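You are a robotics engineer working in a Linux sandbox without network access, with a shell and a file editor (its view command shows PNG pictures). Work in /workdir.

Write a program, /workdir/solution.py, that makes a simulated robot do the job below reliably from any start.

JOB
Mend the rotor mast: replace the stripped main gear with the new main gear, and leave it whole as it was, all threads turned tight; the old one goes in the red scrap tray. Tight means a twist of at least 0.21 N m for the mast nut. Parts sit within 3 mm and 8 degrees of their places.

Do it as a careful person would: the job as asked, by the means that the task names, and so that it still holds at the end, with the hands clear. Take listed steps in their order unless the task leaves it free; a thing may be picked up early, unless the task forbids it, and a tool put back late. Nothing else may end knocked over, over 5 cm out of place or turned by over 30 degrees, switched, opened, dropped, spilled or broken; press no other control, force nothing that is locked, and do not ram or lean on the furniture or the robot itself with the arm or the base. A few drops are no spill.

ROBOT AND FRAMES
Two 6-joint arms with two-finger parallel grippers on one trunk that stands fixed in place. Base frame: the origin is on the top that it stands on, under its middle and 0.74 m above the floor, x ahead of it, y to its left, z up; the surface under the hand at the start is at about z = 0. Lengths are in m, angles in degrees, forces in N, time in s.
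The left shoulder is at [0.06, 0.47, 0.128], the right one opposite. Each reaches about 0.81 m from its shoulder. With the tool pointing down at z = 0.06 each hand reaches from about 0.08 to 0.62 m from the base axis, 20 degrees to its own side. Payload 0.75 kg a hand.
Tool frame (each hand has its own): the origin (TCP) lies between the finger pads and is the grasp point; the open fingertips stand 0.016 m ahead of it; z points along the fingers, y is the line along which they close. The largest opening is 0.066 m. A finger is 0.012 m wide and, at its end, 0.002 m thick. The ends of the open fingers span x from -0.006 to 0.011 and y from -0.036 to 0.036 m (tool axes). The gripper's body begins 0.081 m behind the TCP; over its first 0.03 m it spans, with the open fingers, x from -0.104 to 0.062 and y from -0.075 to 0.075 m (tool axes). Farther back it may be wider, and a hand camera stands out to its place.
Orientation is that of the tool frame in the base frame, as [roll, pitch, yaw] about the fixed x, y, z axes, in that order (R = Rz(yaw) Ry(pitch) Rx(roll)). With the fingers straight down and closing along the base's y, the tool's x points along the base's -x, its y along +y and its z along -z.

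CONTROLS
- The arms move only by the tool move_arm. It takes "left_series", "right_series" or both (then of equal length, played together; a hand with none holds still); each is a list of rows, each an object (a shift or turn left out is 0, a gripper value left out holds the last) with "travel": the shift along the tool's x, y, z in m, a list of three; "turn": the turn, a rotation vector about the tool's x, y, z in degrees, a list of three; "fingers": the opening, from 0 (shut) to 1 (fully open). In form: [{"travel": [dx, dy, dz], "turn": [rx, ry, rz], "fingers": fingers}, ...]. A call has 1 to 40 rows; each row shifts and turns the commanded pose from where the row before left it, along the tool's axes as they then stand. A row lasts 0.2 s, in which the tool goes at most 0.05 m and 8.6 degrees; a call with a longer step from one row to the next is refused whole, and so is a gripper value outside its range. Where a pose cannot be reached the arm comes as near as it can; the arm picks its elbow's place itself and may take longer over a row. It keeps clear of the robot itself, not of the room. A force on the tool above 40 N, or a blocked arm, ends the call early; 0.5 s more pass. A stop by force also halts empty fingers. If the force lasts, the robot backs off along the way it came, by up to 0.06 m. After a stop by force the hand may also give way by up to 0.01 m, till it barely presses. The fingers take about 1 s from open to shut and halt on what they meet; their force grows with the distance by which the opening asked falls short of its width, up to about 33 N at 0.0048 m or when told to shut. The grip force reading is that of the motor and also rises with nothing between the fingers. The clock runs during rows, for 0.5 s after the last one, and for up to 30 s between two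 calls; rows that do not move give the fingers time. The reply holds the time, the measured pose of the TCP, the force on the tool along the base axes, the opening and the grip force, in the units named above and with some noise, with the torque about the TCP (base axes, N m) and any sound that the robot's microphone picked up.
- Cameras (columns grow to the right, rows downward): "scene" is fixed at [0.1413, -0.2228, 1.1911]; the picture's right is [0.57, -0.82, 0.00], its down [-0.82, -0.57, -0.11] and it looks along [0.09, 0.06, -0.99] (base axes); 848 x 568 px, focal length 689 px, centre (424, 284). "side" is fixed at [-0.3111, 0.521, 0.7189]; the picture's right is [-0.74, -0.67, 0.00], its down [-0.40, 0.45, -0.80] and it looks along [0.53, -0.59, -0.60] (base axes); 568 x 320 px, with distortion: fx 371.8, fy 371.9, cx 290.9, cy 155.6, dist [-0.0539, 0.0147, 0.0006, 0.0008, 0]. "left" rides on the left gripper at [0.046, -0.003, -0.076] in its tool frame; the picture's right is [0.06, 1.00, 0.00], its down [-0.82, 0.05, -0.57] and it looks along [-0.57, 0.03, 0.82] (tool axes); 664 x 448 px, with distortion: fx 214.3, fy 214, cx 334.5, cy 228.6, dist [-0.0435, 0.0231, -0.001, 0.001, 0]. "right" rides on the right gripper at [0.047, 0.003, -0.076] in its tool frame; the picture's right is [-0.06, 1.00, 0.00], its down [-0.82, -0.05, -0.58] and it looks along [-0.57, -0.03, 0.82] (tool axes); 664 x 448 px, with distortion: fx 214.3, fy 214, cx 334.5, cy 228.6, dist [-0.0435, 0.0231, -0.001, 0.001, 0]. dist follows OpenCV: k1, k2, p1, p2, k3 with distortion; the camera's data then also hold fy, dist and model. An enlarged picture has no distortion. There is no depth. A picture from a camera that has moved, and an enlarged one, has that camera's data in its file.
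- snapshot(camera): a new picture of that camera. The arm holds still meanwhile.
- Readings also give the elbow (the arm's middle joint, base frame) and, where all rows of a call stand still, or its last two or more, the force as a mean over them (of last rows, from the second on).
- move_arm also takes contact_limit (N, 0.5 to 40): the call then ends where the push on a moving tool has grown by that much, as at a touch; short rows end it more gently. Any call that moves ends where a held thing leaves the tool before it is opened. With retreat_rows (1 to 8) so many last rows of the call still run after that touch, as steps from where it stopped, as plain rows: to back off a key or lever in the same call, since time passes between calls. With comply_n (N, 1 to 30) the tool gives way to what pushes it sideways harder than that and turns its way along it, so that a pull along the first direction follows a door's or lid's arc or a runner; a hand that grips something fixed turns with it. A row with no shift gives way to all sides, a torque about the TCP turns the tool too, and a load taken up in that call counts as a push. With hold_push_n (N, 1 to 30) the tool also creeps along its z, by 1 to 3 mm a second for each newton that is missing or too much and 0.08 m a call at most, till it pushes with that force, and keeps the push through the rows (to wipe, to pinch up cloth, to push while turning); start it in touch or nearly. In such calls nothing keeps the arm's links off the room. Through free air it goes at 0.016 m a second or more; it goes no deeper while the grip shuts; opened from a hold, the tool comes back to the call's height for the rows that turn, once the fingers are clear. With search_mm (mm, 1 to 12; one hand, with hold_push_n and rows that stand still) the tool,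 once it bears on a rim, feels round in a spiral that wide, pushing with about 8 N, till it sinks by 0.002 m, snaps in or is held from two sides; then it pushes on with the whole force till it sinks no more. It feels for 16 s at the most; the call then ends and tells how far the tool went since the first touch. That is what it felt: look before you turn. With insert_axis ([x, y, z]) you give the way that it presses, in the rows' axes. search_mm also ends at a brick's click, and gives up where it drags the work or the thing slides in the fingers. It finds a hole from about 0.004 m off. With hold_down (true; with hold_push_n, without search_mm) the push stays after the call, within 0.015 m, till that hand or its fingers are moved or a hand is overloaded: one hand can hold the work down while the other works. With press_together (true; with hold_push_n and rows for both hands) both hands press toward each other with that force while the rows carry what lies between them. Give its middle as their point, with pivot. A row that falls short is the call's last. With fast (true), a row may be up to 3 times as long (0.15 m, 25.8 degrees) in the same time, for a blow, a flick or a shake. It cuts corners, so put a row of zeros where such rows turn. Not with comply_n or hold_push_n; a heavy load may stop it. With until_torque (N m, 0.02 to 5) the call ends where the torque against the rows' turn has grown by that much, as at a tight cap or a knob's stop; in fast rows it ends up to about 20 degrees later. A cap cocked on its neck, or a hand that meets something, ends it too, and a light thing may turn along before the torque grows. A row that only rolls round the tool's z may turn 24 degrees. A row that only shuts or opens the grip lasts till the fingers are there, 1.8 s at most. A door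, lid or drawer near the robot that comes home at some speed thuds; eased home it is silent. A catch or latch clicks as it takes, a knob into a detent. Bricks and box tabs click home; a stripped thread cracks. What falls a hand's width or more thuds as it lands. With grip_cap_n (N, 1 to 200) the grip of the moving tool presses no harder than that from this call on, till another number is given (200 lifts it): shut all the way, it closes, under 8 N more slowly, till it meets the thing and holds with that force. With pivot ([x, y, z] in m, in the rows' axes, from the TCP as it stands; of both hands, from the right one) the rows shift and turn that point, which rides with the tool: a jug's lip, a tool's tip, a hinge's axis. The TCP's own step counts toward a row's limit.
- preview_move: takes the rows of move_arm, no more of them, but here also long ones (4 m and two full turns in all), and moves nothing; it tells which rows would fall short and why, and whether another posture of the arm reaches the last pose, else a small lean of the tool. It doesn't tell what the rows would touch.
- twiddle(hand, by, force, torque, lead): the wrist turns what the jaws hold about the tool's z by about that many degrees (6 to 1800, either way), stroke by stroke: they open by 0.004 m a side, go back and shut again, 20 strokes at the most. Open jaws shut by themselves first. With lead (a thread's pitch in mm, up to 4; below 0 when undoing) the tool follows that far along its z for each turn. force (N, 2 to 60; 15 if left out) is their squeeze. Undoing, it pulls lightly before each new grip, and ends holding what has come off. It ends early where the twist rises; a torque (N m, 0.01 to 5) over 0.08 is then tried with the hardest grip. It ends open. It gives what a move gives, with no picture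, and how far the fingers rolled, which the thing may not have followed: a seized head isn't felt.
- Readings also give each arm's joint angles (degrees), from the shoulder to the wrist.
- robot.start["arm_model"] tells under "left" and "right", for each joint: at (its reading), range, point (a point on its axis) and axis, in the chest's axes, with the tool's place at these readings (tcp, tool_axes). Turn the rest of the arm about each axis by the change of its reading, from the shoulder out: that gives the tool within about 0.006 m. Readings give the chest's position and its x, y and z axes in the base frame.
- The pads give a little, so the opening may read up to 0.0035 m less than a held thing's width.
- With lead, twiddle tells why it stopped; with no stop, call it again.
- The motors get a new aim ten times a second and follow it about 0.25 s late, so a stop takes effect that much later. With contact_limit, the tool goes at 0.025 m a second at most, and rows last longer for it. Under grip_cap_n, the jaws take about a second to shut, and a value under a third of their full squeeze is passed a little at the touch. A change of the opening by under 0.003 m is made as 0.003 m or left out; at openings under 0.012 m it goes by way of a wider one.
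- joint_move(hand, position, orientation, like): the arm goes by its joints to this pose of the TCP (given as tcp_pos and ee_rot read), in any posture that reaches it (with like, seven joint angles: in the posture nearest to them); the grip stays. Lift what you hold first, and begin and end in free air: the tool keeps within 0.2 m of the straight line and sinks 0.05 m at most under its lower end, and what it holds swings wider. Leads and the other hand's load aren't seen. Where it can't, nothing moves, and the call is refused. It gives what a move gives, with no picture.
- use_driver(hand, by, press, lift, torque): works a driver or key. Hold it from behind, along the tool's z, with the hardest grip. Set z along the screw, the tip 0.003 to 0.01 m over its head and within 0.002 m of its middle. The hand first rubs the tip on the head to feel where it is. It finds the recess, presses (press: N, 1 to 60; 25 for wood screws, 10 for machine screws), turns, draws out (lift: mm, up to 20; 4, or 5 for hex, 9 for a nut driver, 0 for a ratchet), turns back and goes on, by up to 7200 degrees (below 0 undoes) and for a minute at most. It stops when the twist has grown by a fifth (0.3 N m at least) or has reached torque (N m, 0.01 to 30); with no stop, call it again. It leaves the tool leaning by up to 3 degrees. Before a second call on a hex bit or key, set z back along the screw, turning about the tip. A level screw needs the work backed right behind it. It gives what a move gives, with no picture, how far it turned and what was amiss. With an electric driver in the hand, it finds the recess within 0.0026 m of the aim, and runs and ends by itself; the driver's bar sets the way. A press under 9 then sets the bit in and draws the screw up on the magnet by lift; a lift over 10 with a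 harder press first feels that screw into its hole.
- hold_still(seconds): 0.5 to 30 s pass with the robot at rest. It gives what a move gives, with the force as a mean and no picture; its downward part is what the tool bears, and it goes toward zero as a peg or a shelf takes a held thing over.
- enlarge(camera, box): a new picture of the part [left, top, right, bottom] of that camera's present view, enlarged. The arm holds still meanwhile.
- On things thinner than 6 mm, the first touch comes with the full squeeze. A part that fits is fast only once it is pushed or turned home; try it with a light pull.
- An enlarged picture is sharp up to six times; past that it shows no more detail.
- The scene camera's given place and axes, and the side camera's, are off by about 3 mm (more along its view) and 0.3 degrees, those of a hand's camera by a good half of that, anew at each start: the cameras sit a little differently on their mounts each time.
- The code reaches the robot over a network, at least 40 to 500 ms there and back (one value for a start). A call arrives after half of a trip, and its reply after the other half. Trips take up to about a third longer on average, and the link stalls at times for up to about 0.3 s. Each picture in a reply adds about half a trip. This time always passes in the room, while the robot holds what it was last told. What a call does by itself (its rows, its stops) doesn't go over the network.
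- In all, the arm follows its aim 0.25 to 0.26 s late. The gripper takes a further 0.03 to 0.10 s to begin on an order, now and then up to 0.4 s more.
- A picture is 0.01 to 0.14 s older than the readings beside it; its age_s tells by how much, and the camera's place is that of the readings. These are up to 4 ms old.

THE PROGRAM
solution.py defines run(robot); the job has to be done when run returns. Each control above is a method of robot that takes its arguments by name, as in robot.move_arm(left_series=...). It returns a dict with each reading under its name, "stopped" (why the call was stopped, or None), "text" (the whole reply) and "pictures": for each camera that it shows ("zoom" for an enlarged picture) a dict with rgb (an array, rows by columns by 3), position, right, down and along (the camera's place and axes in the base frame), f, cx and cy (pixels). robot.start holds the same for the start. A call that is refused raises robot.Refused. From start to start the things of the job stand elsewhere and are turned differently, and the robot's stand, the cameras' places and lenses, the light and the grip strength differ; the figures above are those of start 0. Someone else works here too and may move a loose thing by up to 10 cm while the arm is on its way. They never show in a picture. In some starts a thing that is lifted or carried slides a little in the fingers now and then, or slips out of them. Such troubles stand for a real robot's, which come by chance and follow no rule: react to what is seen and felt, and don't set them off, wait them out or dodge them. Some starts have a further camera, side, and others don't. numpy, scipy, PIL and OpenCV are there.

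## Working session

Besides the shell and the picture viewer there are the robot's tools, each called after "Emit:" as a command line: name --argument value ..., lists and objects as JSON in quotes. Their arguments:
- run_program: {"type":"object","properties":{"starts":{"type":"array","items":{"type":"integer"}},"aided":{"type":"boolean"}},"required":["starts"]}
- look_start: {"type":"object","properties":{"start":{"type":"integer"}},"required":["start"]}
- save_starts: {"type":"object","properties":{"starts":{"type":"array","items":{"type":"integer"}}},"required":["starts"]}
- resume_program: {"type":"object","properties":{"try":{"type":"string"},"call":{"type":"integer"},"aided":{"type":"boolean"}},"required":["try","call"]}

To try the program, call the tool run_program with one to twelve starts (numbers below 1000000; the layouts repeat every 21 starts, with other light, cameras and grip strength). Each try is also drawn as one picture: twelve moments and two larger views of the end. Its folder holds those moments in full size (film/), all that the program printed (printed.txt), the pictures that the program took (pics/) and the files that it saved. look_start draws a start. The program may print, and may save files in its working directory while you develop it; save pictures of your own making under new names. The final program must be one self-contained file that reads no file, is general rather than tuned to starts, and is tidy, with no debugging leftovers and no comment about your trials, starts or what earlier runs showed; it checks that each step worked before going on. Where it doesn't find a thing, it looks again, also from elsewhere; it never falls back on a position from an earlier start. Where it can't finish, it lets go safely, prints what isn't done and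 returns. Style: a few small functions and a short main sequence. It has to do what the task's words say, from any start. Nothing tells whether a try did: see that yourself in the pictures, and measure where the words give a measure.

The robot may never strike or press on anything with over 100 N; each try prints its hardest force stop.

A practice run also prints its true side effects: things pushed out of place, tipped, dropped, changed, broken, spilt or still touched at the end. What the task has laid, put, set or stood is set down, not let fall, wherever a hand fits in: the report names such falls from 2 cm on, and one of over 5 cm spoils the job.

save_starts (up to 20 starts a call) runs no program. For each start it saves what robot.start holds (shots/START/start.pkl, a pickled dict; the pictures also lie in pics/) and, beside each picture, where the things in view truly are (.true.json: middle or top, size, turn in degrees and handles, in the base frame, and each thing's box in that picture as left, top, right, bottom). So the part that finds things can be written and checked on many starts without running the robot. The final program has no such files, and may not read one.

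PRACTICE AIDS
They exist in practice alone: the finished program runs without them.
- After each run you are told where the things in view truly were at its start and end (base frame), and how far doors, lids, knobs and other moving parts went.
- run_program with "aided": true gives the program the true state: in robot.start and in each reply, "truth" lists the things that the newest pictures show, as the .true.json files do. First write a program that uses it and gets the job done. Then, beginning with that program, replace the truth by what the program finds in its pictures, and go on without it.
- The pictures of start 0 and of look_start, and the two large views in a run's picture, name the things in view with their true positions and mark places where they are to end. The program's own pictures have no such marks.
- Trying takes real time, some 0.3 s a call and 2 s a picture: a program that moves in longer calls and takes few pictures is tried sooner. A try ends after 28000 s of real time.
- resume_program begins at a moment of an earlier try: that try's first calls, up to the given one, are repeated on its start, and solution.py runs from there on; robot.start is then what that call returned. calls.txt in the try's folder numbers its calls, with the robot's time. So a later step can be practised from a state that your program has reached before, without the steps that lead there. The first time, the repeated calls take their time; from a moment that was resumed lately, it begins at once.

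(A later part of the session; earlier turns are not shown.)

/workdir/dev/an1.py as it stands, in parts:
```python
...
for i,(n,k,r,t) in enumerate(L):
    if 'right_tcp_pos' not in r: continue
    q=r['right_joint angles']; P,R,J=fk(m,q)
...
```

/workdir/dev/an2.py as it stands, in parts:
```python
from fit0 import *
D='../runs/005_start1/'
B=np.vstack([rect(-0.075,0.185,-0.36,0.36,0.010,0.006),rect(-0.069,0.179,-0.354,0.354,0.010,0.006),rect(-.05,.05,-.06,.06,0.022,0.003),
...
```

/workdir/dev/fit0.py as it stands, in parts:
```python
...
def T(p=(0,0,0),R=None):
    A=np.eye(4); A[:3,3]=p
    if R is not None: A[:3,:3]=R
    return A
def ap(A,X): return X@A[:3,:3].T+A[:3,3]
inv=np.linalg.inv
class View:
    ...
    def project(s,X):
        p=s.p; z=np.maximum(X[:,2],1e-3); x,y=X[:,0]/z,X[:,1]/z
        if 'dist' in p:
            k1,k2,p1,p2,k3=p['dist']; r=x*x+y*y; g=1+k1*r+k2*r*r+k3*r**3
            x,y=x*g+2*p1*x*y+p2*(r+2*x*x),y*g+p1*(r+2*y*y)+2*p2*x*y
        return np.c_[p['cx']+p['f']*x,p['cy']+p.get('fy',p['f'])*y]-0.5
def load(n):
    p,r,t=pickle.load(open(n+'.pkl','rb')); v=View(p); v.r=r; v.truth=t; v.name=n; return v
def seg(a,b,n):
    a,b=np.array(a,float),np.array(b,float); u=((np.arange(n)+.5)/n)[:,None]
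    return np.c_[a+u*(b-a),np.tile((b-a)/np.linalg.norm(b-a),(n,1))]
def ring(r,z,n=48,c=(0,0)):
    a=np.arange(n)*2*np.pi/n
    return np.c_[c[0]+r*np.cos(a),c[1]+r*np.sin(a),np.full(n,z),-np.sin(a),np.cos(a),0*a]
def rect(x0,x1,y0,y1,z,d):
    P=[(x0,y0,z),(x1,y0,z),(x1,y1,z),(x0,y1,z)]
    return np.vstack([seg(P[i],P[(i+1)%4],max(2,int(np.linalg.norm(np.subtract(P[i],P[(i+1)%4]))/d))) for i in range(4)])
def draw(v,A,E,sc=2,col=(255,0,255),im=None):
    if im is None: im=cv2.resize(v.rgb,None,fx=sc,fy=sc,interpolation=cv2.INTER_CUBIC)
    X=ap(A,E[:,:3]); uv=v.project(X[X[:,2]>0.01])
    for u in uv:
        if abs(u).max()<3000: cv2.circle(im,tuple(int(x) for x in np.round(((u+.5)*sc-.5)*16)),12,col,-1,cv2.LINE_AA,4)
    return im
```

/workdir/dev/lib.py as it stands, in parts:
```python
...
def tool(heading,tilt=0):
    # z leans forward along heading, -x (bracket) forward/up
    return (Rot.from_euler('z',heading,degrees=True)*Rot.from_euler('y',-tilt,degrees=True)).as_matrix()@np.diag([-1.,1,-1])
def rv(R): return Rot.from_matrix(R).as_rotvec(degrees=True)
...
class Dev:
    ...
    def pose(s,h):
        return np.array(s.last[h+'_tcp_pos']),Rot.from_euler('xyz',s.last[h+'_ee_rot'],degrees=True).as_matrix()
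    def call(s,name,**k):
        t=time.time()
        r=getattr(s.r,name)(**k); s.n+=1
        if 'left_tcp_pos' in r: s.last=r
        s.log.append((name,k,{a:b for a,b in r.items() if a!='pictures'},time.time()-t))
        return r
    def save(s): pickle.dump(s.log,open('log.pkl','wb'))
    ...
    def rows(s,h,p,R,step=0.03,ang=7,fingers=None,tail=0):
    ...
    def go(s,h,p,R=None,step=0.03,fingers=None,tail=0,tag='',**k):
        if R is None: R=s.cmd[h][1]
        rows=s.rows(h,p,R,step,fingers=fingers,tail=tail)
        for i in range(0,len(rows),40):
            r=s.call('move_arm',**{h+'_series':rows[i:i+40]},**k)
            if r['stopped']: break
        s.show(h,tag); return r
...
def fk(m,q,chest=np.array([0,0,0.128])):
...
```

View /workdir/dev/b.png

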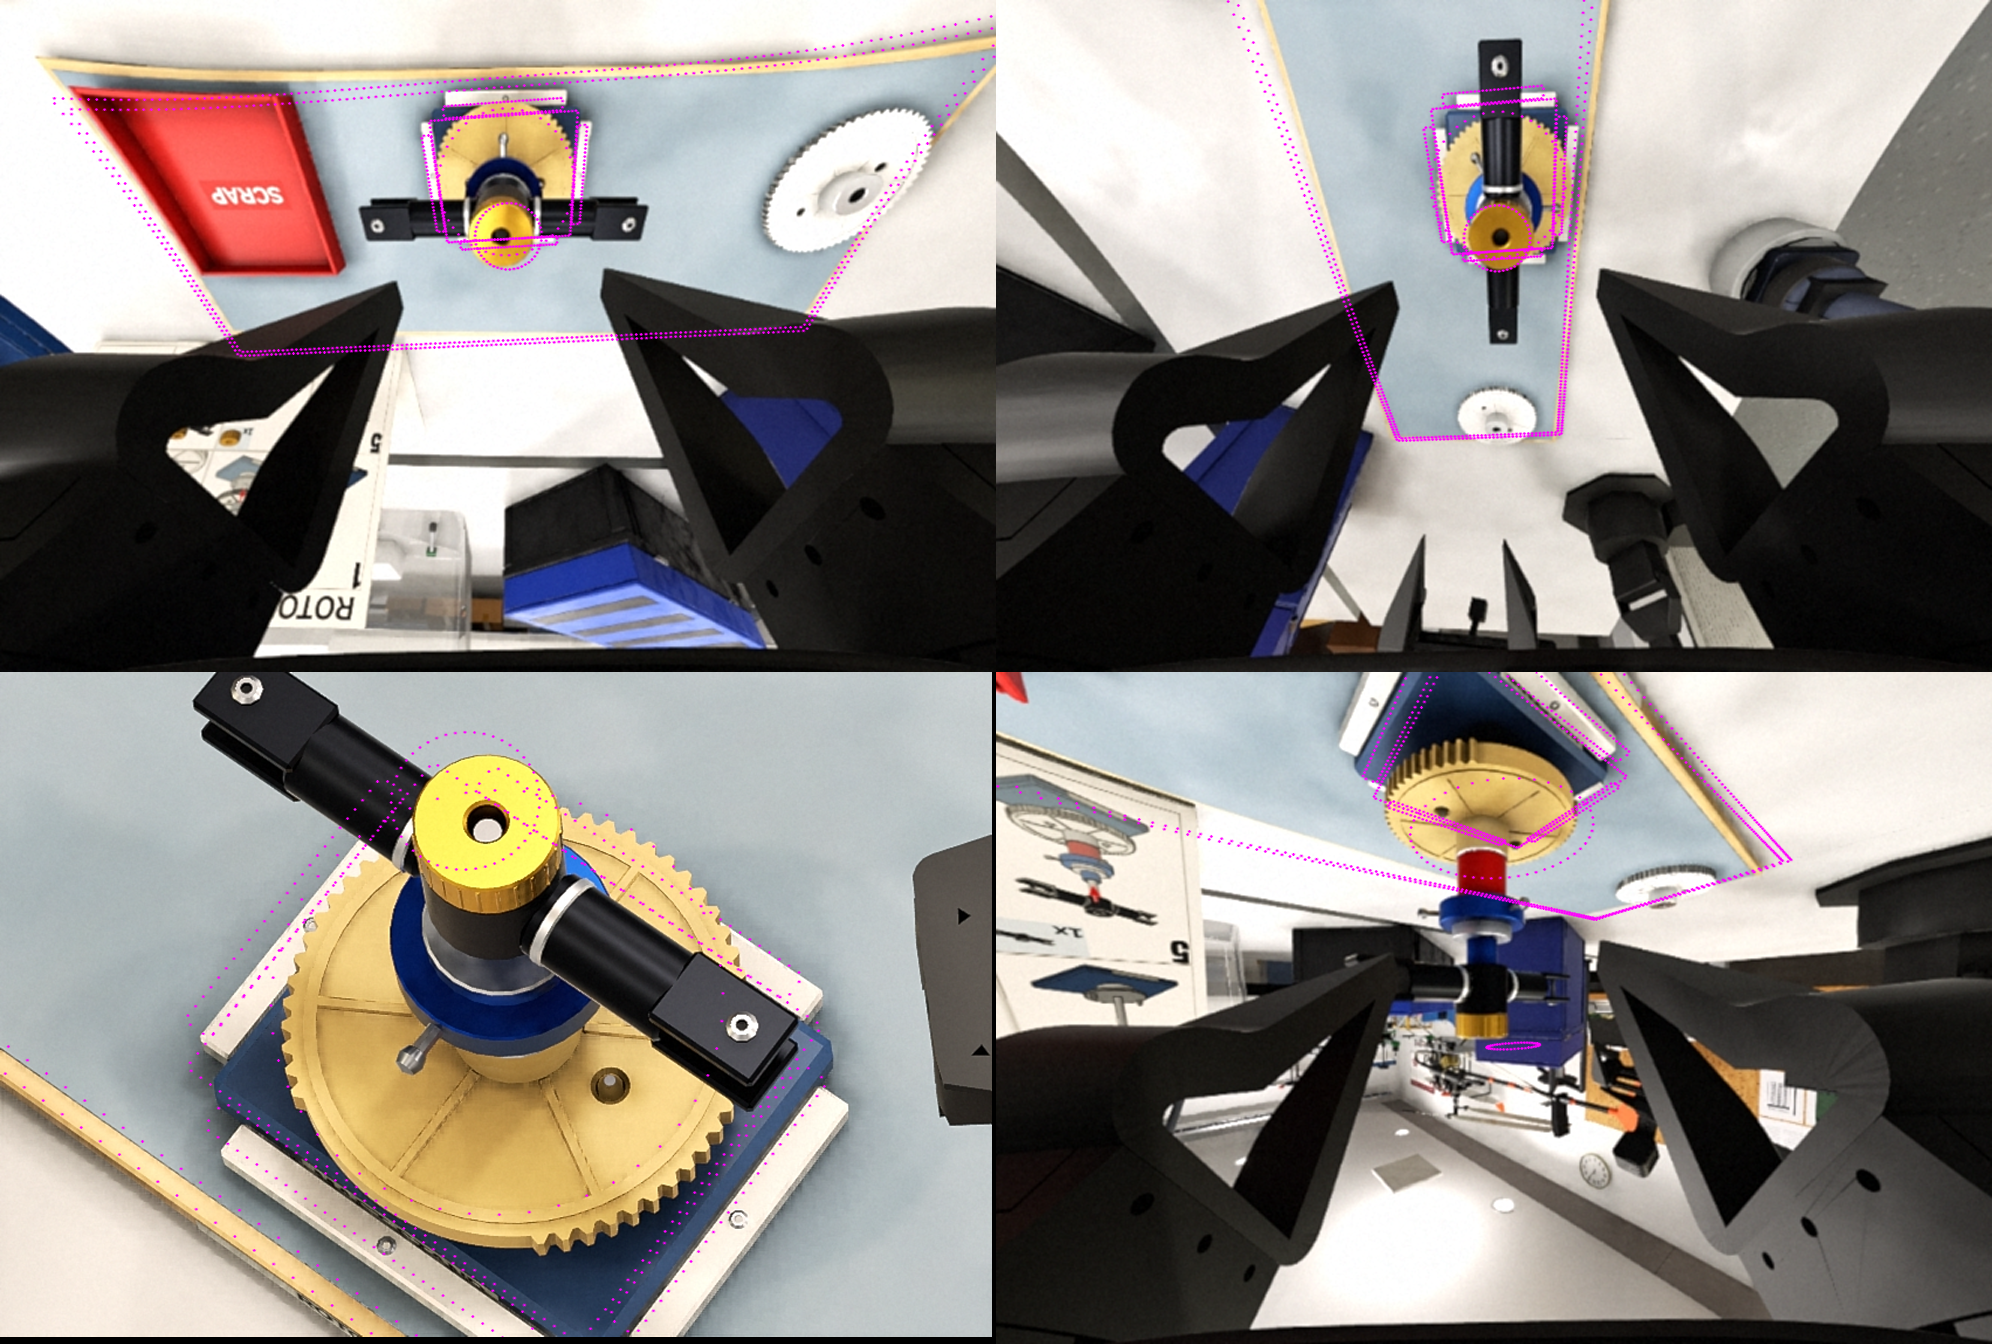

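```bash
cd /workdir/dev; cat > fit1.py <<'E'
from fit0 import *
from scipy.ndimage import gaussian_filter1d
def twist(x):
    return T(x[:3],Rot.from_rotvec(x[3:]).as_matrix())
class Shape:
    """cyl: (r,z0,z1); box: (lo,hi); edges: dict name->array"""
    def __init__(s,edges,cyls=(),boxes=(),sides=None):
        s.edges=edges; s.cyls=list(cyls); s.boxes=list(boxes); s.sides=s.cyls if sides is None else sides
    def outline(s,eye):
        E=dict(s.edges)
        d=np.hypot(*eye[:2]); a0=np.arctan2(eye[1],eye[0])
        for i,(r,z0,z1) in enumerate(s.sides):
            if d>r*1.2:
                L=[]
                for sg in(-1,1):
                    a=a0+sg*np.arccos(r/d); x,y=r*np.cos(a),r*np.sin(a)
                    L.append(seg((x,y,z0),(x,y,z1),max(2,int((z1-z0)/0.002))))
                E[f'side{i}']=np.vstack(L)
        return E
    def hides(s,eye,P,gap=3e-4):
        D=P-eye; hid=np.zeros(len(P),bool)
        D=np.where(abs(D)<1e-9,1e-9,D)
        for r,z0,z1 in s.cyls:
            a=(D[:,:2]**2).sum(1); b=D[:,:2]@eye[:2]; c=eye[:2]@eye[:2]-(r-gap)**2
            q=np.sqrt(np.maximum(b*b-a*c,0))
            tz=np.sort(np.c_[(z0+gap-eye[2])/D[:,2],(z1-gap-eye[2])/D[:,2]],1)
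            hid|=np.maximum(np.maximum((-b-q)/a,tz[:,0]),0)<np.minimum(np.minimum((-b+q)/a,tz[:,1]),1)
        for lo,hi in s.boxes:
            t=np.sort(np.stack([(np.add(lo,gap)-eye)/D,(np.subtract(hi,gap)-eye)/D]),0)
            hid|=np.maximum(t[0].max(1),0)<np.minimum(t[1].min(1),1)
        return hid
def samples(v,shape,A,others=(),only=None):
    """A: part pose in read frame."""
    eye=(inv(A)@v.pose)[:3,3]
    O=shape.outline(eye)
    if only: O={k:e for k,e in O.items() if k in only}
    E=np.vstack(list(O.values())); N=np.concatenate([[k]*len(e) for k,e in O.items()])
    ok=~shape.hides(eye,E[:,:3])
    for sh,B in others:
        ok&=~sh.hides((inv(B)@v.pose)[:3,3],ap(inv(B)@A,E[:,:3]))
    X=ap(inv(v.pose)@A,E[:,:3]); uv=v.project(X)
    ok&=(X[:,2]>0.02)&(np.hypot(X[:,0],X[:,1])<2.2*X[:,2])&(uv>2).all(1)&(uv<[v.w-3,v.h-3]).all(1)
    return E[ok],N[ok]
def match(v,E,N,A,reach):
    C=inv(v.pose)@A
    uv=v.project(ap(C,E[:,:3])); t=v.project(ap(C,E[:,:3]+1e-4*E[:,3:]))-uv
    t/=np.linalg.norm(t,axis=1)[:,None]+1e-12; n=np.c_[-t[:,1],t[:,0]]
    s=np.arange(-reach-2,reach+2.01,0.5)
    prof=0
    for k in(-1.5,0,1.5):
        Q=(uv+k*t)[:,None]+s[None,:,None]*n[:,None]
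        prof=prof+cv2.remap(v.img,Q[...,0].astype('f'),Q[...,1].astype('f'),cv2.INTER_LINEAR,borderMode=cv2.BORDER_REPLICATE)/3
    G=np.gradient(prof,axis=1)*2
    g=np.linalg.norm(G,axis=2)
    m=np.char.startswith(N,'mat')
    g[m]=np.maximum(0,G[m,:,0]-G[m,:,2])*2
    peak=np.zeros_like(g,bool); peak[:,1:-1]=(g[:,1:-1]>=g[:,:-2])&(g[:,1:-1]>g[:,2:])&(g[:,1:-1]>4)
    sc=np.where(peak&(abs(s)<=reach),np.sqrt(np.minimum(g,40))*np.exp(-(s/reach)**2),0)
    i=sc.argmax(1).clip(1,len(s)-2); r=np.arange(len(E)); ok=sc.max(1)>0
    a,b,c=g[r,i-1],g[r,i],g[r,i+1]
    d=s[i]+0.25*(a-c)/np.minimum(a-2*b+c,-1e-6)*ok
    return uv,n,d,ok*np.minimum(b/12,1)
def fit(views,shape,A0,sig=(0.01,5),reaches=(12,6,3,2),others=(),only=None,A=None,pivot=(0,0,0)):
    S=np.r_[np.broadcast_to(sig[0],3),np.radians(np.broadcast_to(sig[1],3))]
    A=A0.copy() if A is None else A; Pv=T(pivot)
    for reach in reaches:
        EN=[samples(v,shape,A,others,only) for v in views]
        for it in range(3):
            Js=[];ds=[];ws=[]
            for v,(E,N) in zip(views,EN):
                if len(E)==0: continue
                uv,n,d,w=match(v,E,N,A,reach)
                C=inv(v.pose)@A
                Js.append(np.stack([((v.project(ap(C@Pv@twist(e*1e-5)@inv(Pv),E[:,:3]))-uv)*n).sum(1)/1e-5 for e in np.eye(6)],1)); ds.append(d); ws.append(w)
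            J,d,w=np.vstack(Js),np.concatenate(ds),np.concatenate(ws)
            Dl=inv(Pv)@inv(A0)@A@Pv; x0=np.r_[Dl[:3,3],Rot.from_matrix(Dl[:3,:3]).as_rotvec()]
            x=np.zeros(6)
            for c in (reach/2,reach/3,reach/4,reach/4):
                W=w/(1+((d-J@x)/c)**2)**2/max(c,1)**2
                H=J.T@(J*W[:,None])+np.diag(1/S**2)
                x=np.linalg.solve(H,J.T@(W*d)-x0/S**2)
            A=A@Pv@twist(x)@inv(Pv)
    res=d-J@x
    score=(w*np.exp(-(res/1.0)**2)).sum()
    return A,score,len(d),np.sqrt(np.diag(inv(H)))
def report(v,shape,A,others=(),reach=4):
    E,N=samples(v,shape,A,others); uv,n,d,w=match(v,E,N,A,reach)
    z=ap(inv(v.pose)@A,E[:,:3])[:,2]
    return {k:(int((N==k).sum()),round(float(np.median((d*z/v.f*1000)[(N==k)&(w>0)])),2)) for k in np.unique(N) if ((N==k)&(w>0)).sum()>3}
def mont(ims,n,out='b.png'):
    w=max(i.shape[1] for i in ims);h=max(i.shape[0] for i in ims)
    W=Image.new('RGB',(w*n,h*((len(ims)+n-1)//n)))
    for k,i in enumerate(ims): W.paste(Image.fromarray(i),(w*(k%n),h*(k//n)))
    W.save(out)
def boxe(lo,hi,d):
    return rect(lo[0],hi[0],lo[1],hi[1],hi[2],d)
def world(mi=0.006,cz=0.019,cw=0.008,cg=0.001,bz=0.022,stack=True):
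    cl=[((-.05-cg-cw,-.048,.01),(-.05-cg,.048,cz)),((.05+cg,-.048,.01),(.05+cg+cw,.048,cz)),((-.04,-.06-cg-cw,.01),(.04,-.06-cg,cz)),((-.04,.06+cg,.01),(.04,.06+cg+cw,cz))]
    E={'mat':rect(-0.075+mi,0.185-mi,-0.36+mi,0.36-mi,0.010,0.006)}
    for i,c in enumerate(cl): E[f'cleat{i}']=boxe(*c,0.003)
    cy=[]
    if stack:
        cy=[(0.056,.046,.056),(0.016,.056,.074),(0.015,.074,.102),(0.024,.102,.113),(0.018,.113,.121),(.0095,.121,.138),(.016,.138,.167),(.016,.167,.181)]
        E['nut']=ring(0.016,0.181)
    return Shape(E,cy,cl+[((-.05,-.06,.01),(.05,.06,bz))]+([((-.011,-.077,.142),(.011,.077,.162))] if stack else []),sides=cy[1:] if stack else [])
E
cat > an3.py <<'E'
from fit1 import *
D='../runs/005_start1/'
Wd=world(); ims=[]
S0=T((0.27,-0.08,0))
for n in ['a','b','c','d','e','f']:
    v=load(D+n); t=time.time()
    pv=(inv(S0)@v.pose)[:3,3]
    A,s,m,sd=fit([v],Wd,S0,reaches=(40,20,10),only=['mat'],pivot=pv)
    A,s,m,sd=fit([v],Wd,S0,reaches=(10,6,3,2),A=A,pivot=pv)
    C=S0@inv(A); tcp=np.array(v.r['right_tcp_pos'])
    print(n,round(s),m,'rot',rv(C[:3,:3]).round(2),'tcp',((ap(C,tcp)-tcp)*1000).round(1),(sd[:3]*1000).round(2),np.degrees(sd[3:]).round(2),round(time.time()-t,2))
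    print('   ',report(v,Wd,A))
    ims.append(draw(v,inv(v.pose)@A,samples(v,Wd,A)[0],1.5)[:400])
mont(ims,2)
E
python3 an3.py
```

```text
a 262 403 rot [-1.21 -1.79  2.61] tcp [-1.5  1.9  3.7] [0.31 0.31 0.38] [0.06 0.06 0.07] 0.1
    {np.str_('cleat0'): (43, 1.77), np.str_('cleat1'): (14, 1.76), np.str_('cleat2'): (28, 0.05), np.str_('cleat3'): (20, 1.85), np.str_('mat'): (213, -0.05), np.str_('nut'): (48, 0.13), np.str_('side2'): (5, -1.11), np.str_('side5'): (17, -0.28), np.str_('side6'): (12, -0.11)}
b 265 511 rot [-1.45 -0.38  2.74] tcp [4.5 4.  9.1] [0.55 0.3  0.38] [0.06 0.1  0.02] 0.13
    {np.str_('cleat0'): (50, 1.9), np.str_('cleat1'): (12, -1.11), np.str_('cleat2'): (27, -3.43), np.str_('cleat3'): (29, 0.77), np.str_('mat'): (314, 0.06), np.str_('nut'): (48, 0.14), np.str_('side2'): (10, 1.35), np.str_('side5'): (6, -0.03), np.str_('side6'): (12, 0.22)}
c 281 414 rot [-1.21 -1.69  2.72] tcp [0.1 1.2 3.5] [0.32 0.33 0.38] [0.07 0.06 0.06] 0.1
    {np.str_('cleat0'): (30, 1.49), np.str_('cleat1'): (27, 1.4), np.str_('cleat2'): (32, 0.54), np.str_('cleat3'): (22, -0.38), np.str_('mat'): (199, -0.08), np.str_('nut'): (48, 0.03), np.str_('side2'): (10, 0.6), np.str_('side3'): (6, 0.24), np.str_('side5'): (28, -0.28), np.str_('side6'): (12, -0.11)}
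d 172 247 rot [-1.63 -3.64  2.62] tcp [-6.9  4.5  5.3] [1.03 0.41 0.51] [0.07 0.09 0.12] 0.08
    {np.str_('cleat1'): (5, 1.2), np.str_('cleat3'): (9, 1.41), np.str_('mat'): (108, -0.01), np.str_('nut'): (48, 0.08), np.str_('side0'): (16, -0.02), np.str_('side1'): (10, -0.03), np.str_('side2'): (10, 0.13), np.str_('side3'): (6, -0.03), np.str_('side4'): (7, 0.84), np.str_('side5'): (17, -0.09), np.str_('side6'): (12, 0.09)}
e 274 402 rot [-1.54 -3.84  3.45] tcp [-8.8  7.4  2.2] [0.27 0.31 0.4 ] [0.07 0.08 0.07] 0.1
    {np.str_('cleat0'): (49, 0.02), np.str_('cleat1'): (5, -2.46), np.str_('cleat2'): (38, 0.11), np.str_('cleat3'): (8, 0.13), np.str_('mat'): (177, -0.05), np.str_('nut'): (26, -0.02), np.str_('side0'): (16, -0.31), np.str_('side1'): (22, -0.1), np.str_('side2'): (10, 0.9), np.str_('side3'): (6, -0.12), np.str_('side4'): (16, 0.12), np.str_('side5'): (17, 0.6), np.str_('side6'): (12, 0.09)}
f 275 440 rot [-1.73 -3.13  3.66] tcp [-10.1   8.8   2.6] [0.4  0.32 0.52] [0.09 0.1  0.11] 0.1
    {np.str_('cleat0'): (68, 0.01), np.str_('cleat1'): (11, 0.98), np.str_('cleat2'): (56, 0.53), np.str_('cleat3'): (13, -0.27), np.str_('mat'): (168, 0.01), np.str_('nut'): (25, 0.04), np.str_('side0'): (16, -0.22), np.str_('side1'): (26, 0.57), np.str_('side2'): (10, 0.94), np.str_('side3'): (6, -0.04), np.str_('side4'): (14, -0.4), np.str_('side5'): (16, 0.15), np.str_('side6'): (11, 0.27)}
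```

View /workdir/dev/b.png

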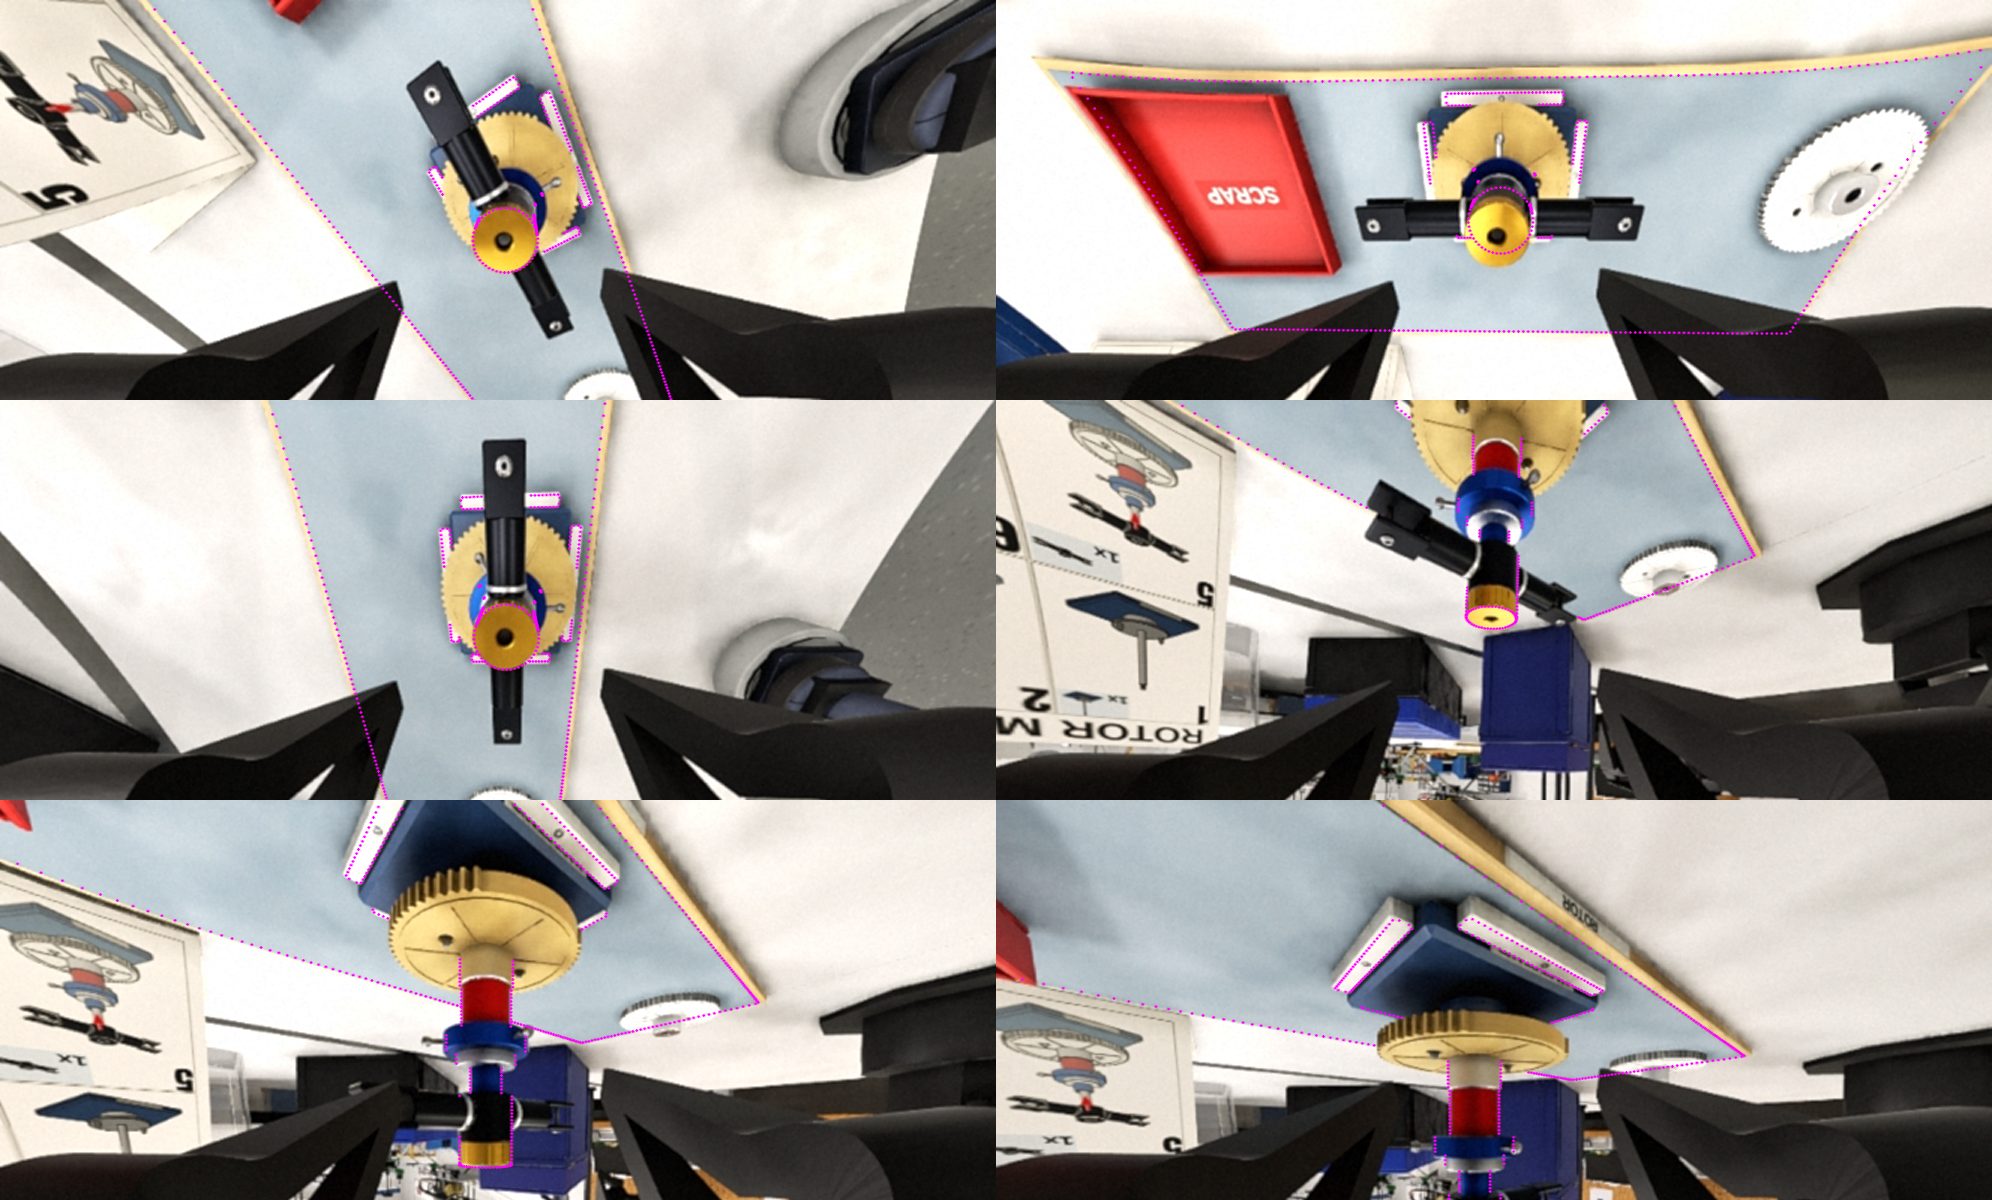

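```bash
cd /workdir/dev; cat >> fit1.py <<'E'
def multi(views,shape,A0,sig=(0.006,2.5),n=12,reaches=(10,6,3,2),others=(),pivot=(0,0,0),A=None):
    rng=np.random.default_rng(0); best=None; Pv=T(pivot)
    S=np.r_[np.broadcast_to(sig[0],3),np.radians(np.broadcast_to(sig[1],3))]
    A=A0 if A is None else A
    for k in range(n):
        B=A@Pv@twist(rng.normal(size=6)*S*(k>0))@inv(Pv)
        try: r=fit(views,shape,A0,sig=(np.multiply(sig[0],2),np.multiply(sig[1],2)),reaches=reaches,others=others,pivot=pivot,A=B)
        except ValueError: continue
        if best is None or r[1]>best[1]: best=r
    return best
def locate(v,Wd,S0,zooms=()):
    pv=(inv(S0)@v.pose)[:3,3]
    best=None
    for rs in((40,20,10),(20,10),(10,)):
        A=fit([v],Wd,S0,reaches=rs,only=['mat'],pivot=pv)[0]
        r=multi([v],Wd,S0,A=A,pivot=pv,n=8,sig=(0.005,1))
        if best is None or r[1]>best[1]: best=r
    A=best[0]
    return fit([v]+list(zooms),Wd,A,sig=(0.02,10),reaches=(6,3,2,2),pivot=pv)
def bundle(groups,build,par,free,iters=6,reach=3,prior=0.003):
    """groups: list of [views,A,kw]"""
    par=dict(par)
    for it in range(iters):
        rowsJ=[];rowsd=[];rowsw=[]; n=len(free)+6*len(groups)
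        for gi,(views,A,kw) in enumerate(groups):
            sh=build(par,**kw); alt=[build({**par,k:par[k]+1e-7},**kw) for k in free]
            for v in views:
                eye=(inv(A)@v.pose)[:3,3]
                cat=lambda s:np.vstack(list(s.outline(eye).values()))
                Ea=cat(sh); E,N=samples(v,sh,A)
                idx=[np.flatnonzero((Ea==e).all(1))[0] for e in E]
                if len(E)==0: continue
                uv,nn,d,w=match(v,E,N,A,reach); C=inv(v.pose)@A
                J=np.zeros((len(E),n))
                for j,s2 in enumerate(alt):
                    E2=cat(s2)
                    if len(E2)==len(Ea): J[:,j]=((v.project(ap(C,E2[idx,:3]))-uv)*nn).sum(1)/1e-7
                for j,e in enumerate(np.eye(6)): J[:,len(free)+6*gi+j]=((v.project(ap(C@twist(e*1e-6),E[:,:3]))-uv)*nn).sum(1)/1e-6
                rowsJ.append(J);rowsd.append(d);rowsw.append(w)
        J,d,w=np.vstack(rowsJ),np.concatenate(rowsd),np.concatenate(rowsw); x=np.zeros(n)
        for c in (reach,reach/2,reach/3):
            W=w/(1+((d-J@x)/c)**2)**2
            H=J.T@(J*W[:,None])+np.eye(n)/prior**2*np.r_[np.ones(len(free)),np.full(n-len(free),0.01)]
            x=np.linalg.solve(H,J.T@(W*d))
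        for j,k in enumerate(free): par[k]+=x[j]
        for gi,g in enumerate(groups): g[1]=g[1]@twist(x[len(free)+6*gi:][:6])
    sd=np.sqrt(np.diag(inv(H)))
    print(' '.join(f'{k}={par[k]*1000:.2f}±{sd[j]*1000:.2f}' for j,k in enumerate(free)),'rms',np.sqrt((W*(d-J@x)**2).sum()/W.sum()).round(2))
    return par
E
cat > an4.py <<'E'
from fit1 import *
import glob
D='../runs/005_start1/'
par=dict(mx0=-.069,mx1=.179,my=.354,mz=.0102,ci=.001,co=.010,cz=.019,lx=.04,ly=.048,bz=.022,bc=.002,rn=.016,zn=.181,rh=.016,rb=.015,rs=.024,rt=.018,ru=.0095,rr=.016,rg=.049,zg=.056)
def build(p):
    ci,co,cz,lx,ly=[p[k] for k in('ci','co','cz','lx','ly')]
    cl=[((-.05-co,-ly,.01),(-.05-ci,ly,cz)),((.05+ci,-ly,.01),(.05+co,ly,cz)),((-lx,-.06-co,.01),(lx,-.06-ci,cz)),((-lx,.06+ci,.01),(lx,.06+co,cz))]
    E={'mat':rect(p['mx0'],p['mx1'],-p['my'],p['my'],p['mz'],0.0061)}
    for i,c in enumerate(cl): E[f'cleat{i}']=boxe(*c,0.0031)
    cy=[(0.056,.046,.056),(p['rh'],.056,.074),(p['rb'],.074,.102),(p['rs'],.102,.113),(p['rt'],.113,.121),(p['ru'],.121,.138),(p['rr'],.138,.167),(.016,.167,.181)]
    E['nut']=ring(p['rn'],p['zn']); E['groove']=ring(p['rg'],p['zg'])
    return Shape(E,cy,cl+[((-.05,-.06,.01),(.05,.06,p['bz'])),((-.011,-.077,.142),(.011,.077,.162))],sides=cy[1:])
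S0=T((0.27,-0.08,0)); groups=[]
for n in ['a','b','c','d','e','f']:
    v=load(D+n); zs=[load(f[:-4]) for f in sorted(glob.glob(D+n+'_z*.pkl'))]
    A,s,m,sd=locate(v,build(par),S0,zs); groups.append([[v]+zs,A,{}])
free=[k for k in par if k not in('bz','bc','mz','zn')]
par=bundle(groups,build,par,free,reach=6); par=bundle(groups,build,par,free,reach=3)
ims=[]
for vs,A,_ in groups:
    v=vs[0]; C=S0@inv(A); tcp=np.array(v.r['right_tcp_pos'])
    print(v.name[-1],'rot',rv(C[:3,:3]).round(2),'tcp',((ap(C,tcp)-tcp)*1000).round(1),v.r['right_joint angles'])
for gi,vi in((1,1),(4,2),(5,1),(5,3)):
    v=groups[gi][0][vi];A=groups[gi][1]
    ims.append(draw(v,inv(v.pose)@A,samples(v,build(par),A)[0],1.5))
mont(ims,2)
E
python3 an4.py
```

```text
mx0=-68.47±0.07 mx1=177.60±0.14 my=350.98±0.33 ci=0.81±0.05 co=10.26±0.05 cz=19.24±0.08 lx=39.91±0.07 ly=47.78±0.06 rn=15.80±0.02 rh=15.93±0.03 rb=14.73±0.03 rs=25.57±0.03 rt=17.88±0.04 ru=9.23±0.03 rr=15.96±0.03 rg=47.81±0.04 zg=56.49±0.07 rms 0.55
mx0=-68.62±0.07 mx1=177.87±0.15 my=351.23±0.38 ci=1.21±0.05 co=10.40±0.05 cz=18.80±0.08 lx=39.99±0.08 ly=47.93±0.08 rn=15.85±0.03 rh=15.94±0.03 rb=14.73±0.03 rs=25.60±0.04 rt=17.92±0.04 ru=9.18±0.03 rr=15.97±0.03 rg=47.84±0.04 zg=56.45±0.07 rms 0.36
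a rot [-1.43 -1.8   2.7 ] tcp [-1.6  3.1  1.1] [61.8, 17.6, 0.0, 60.1, -0.3, 102.6, 0.0]
b rot [-1.22 -1.93  2.71] tcp [-2.5  5.2  1.3] [61.9, 17.9, 0.0, 59.7, -0.3, 102.6, 61.3]
c rot [-1.49 -1.87  2.73] tcp [-0.8  2.5  1.3] [61.9, 18.2, 0.0, 59.1, -0.4, 102.7, -27.9]
d rot [-1.89 -3.3   2.57] tcp [-4.8  6.4  4.9] [87.1, -24.5, 0.0, 122.2, -44.5, 53.8, 64.7]
e rot [-1.75 -3.28  3.26] tcp [-8.   8.5  3.7] [88.9, -18.3, 0.0, 141.2, -74.1, 40.3, 103.0]
f rot [-1.73 -2.98  3.64] tcp [-9.2  9.5  2.8] [89.0, -8.1, 0.0, 146.9, -93.6, 38.5, 128.0]
```

View /workdir/dev/b.png

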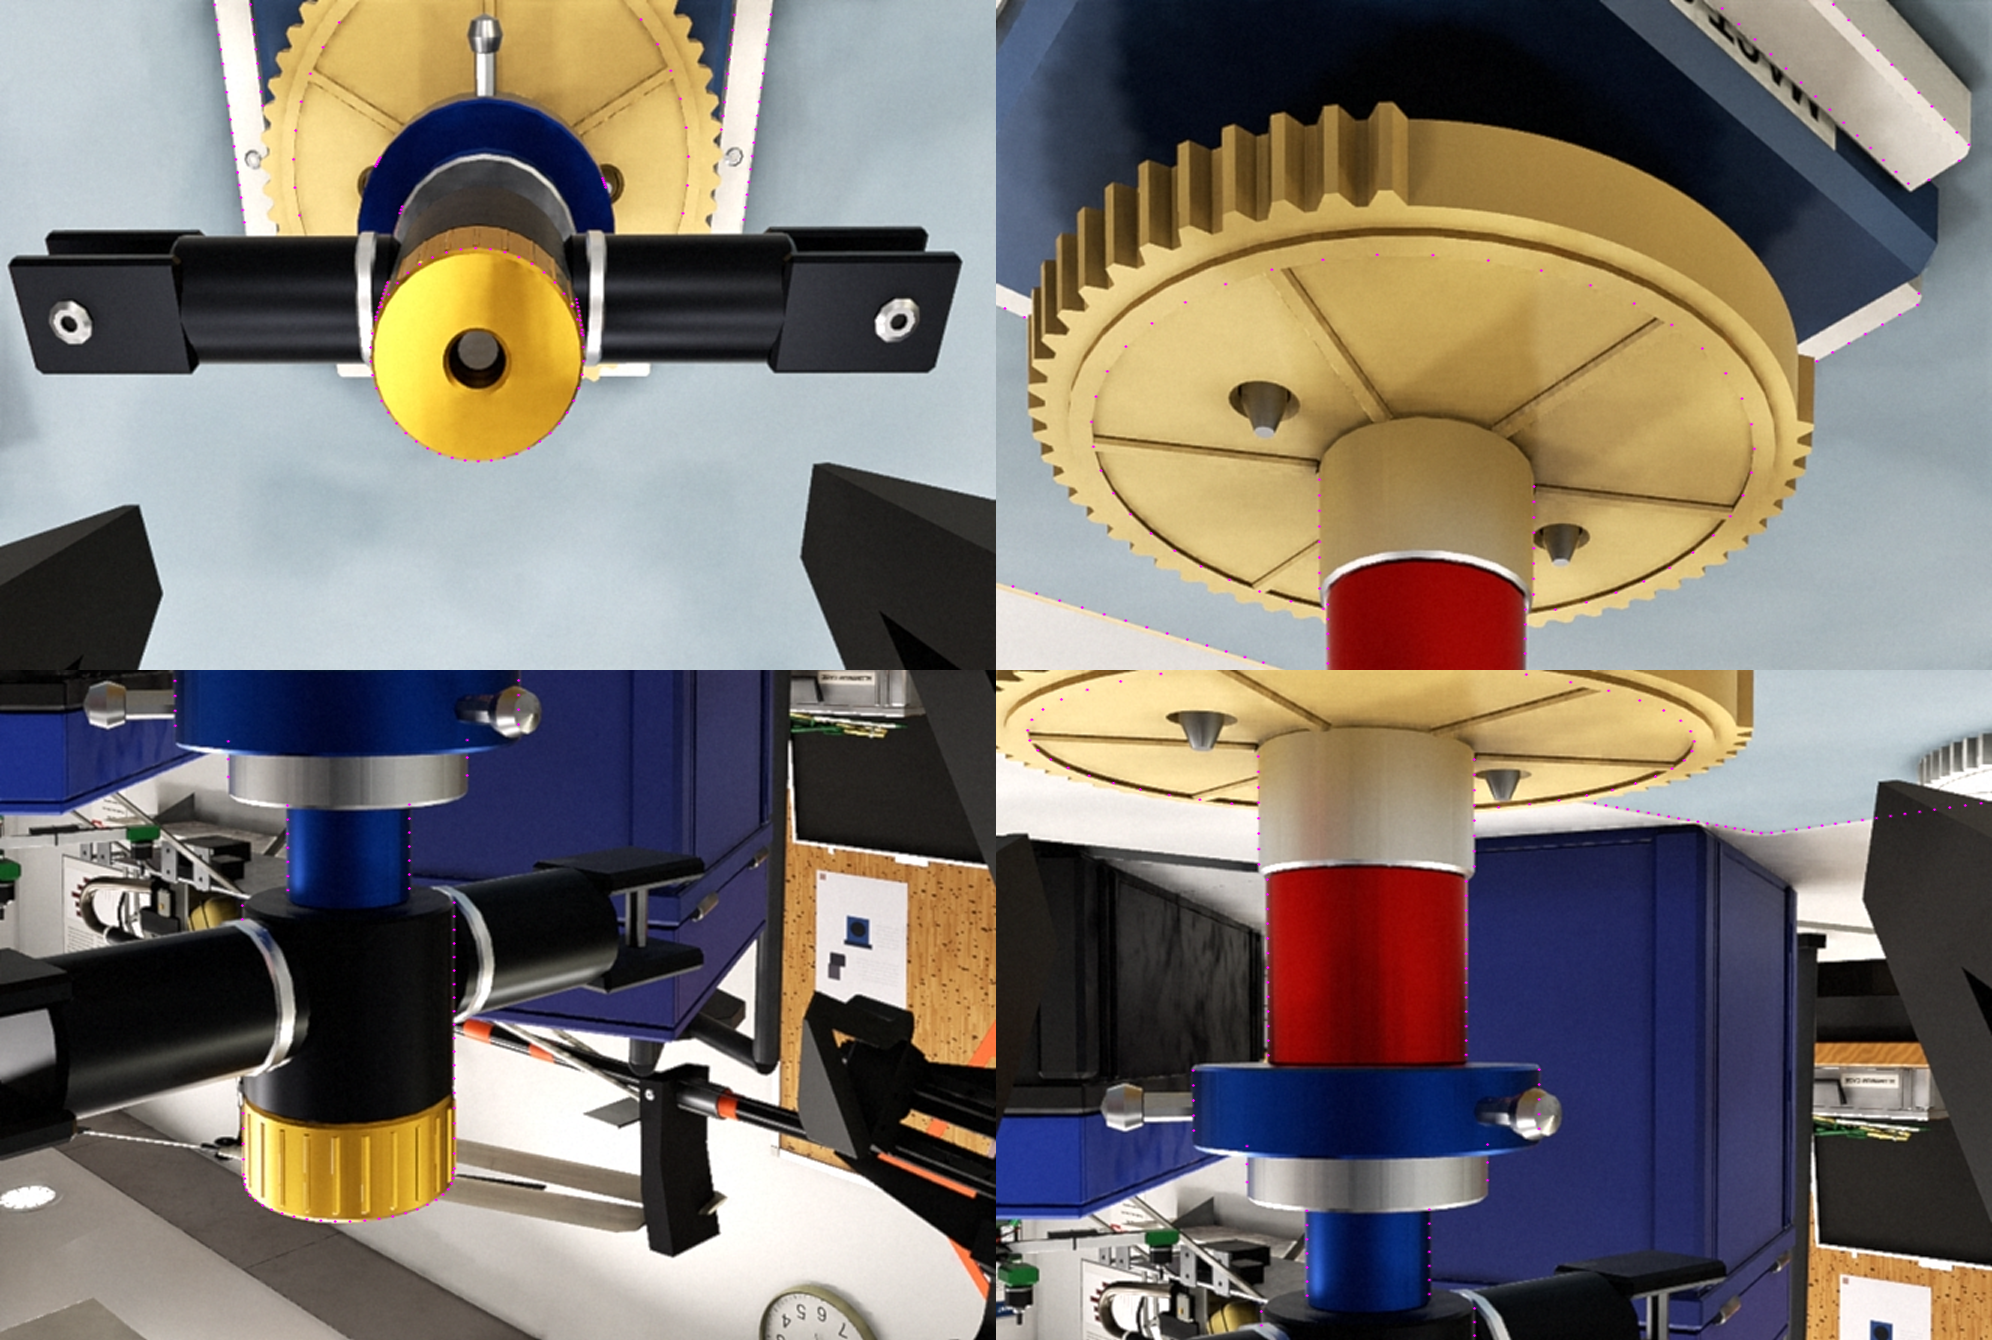

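```bash
cd /workdir; cat > solution.py <<'E'
import sys; sys.path.insert(0,'/workdir/dev')
from lib import *
I=[0,1,3,4,5,6]
def run(robot):
    d=Dev(robot)
    for h,P,R in (('right',[0.27,-0.08,0.25],tool(62)),('left',[0.28,0.15,0.15],tool(-56,25))):
        m=robot.start['arm_model'][h]
        if h=='left': d.go('right',[0.28,-0.28,0.3],tool(30)); d.go(h,[0.28,0.2,0.3],tool(-50))
        d.go(h,P,R)
        for sg,step,n in ((1,3,1),(-1,3,1),(1,3,1),(-1,0.3,7),(1,0.3,7)):
          for k in range(n):
            q=np.array(d.last[h+'_joint angles']); J=fk(m,q)[2][:,I]
            p0,R0=d.pose(h)
            dq=np.radians(sg*step*np.array([1,1,-1,1,1,1]))
            q2=q.copy(); q2[I]+=np.degrees(dq)
            a,A,_=fk(m,q); b,B,_=fk(m,q2)
            c,C=d.cmd[h]
            d.call('move_arm',**{h+'_series':d.rows(h,c+b-a,B@A.T@C)})
            p1,R1=d.pose(h); c,C=d.cmd[h]
            J2=fk(m,d.last[h+'_joint angles'])[2][:,I]
            e=np.degrees(np.linalg.solve(J2,np.r_[c-p1,np.radians(rv(C@R1.T))]))
            mv=np.degrees(np.linalg.solve((J+J2)/2,np.r_[p1-p0,np.radians(rv(R1@R0.T))]))
            print(h[0],sg*step,'moved',mv.round(2),'lag',e.round(2))
E
```

```text
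(no output)
```

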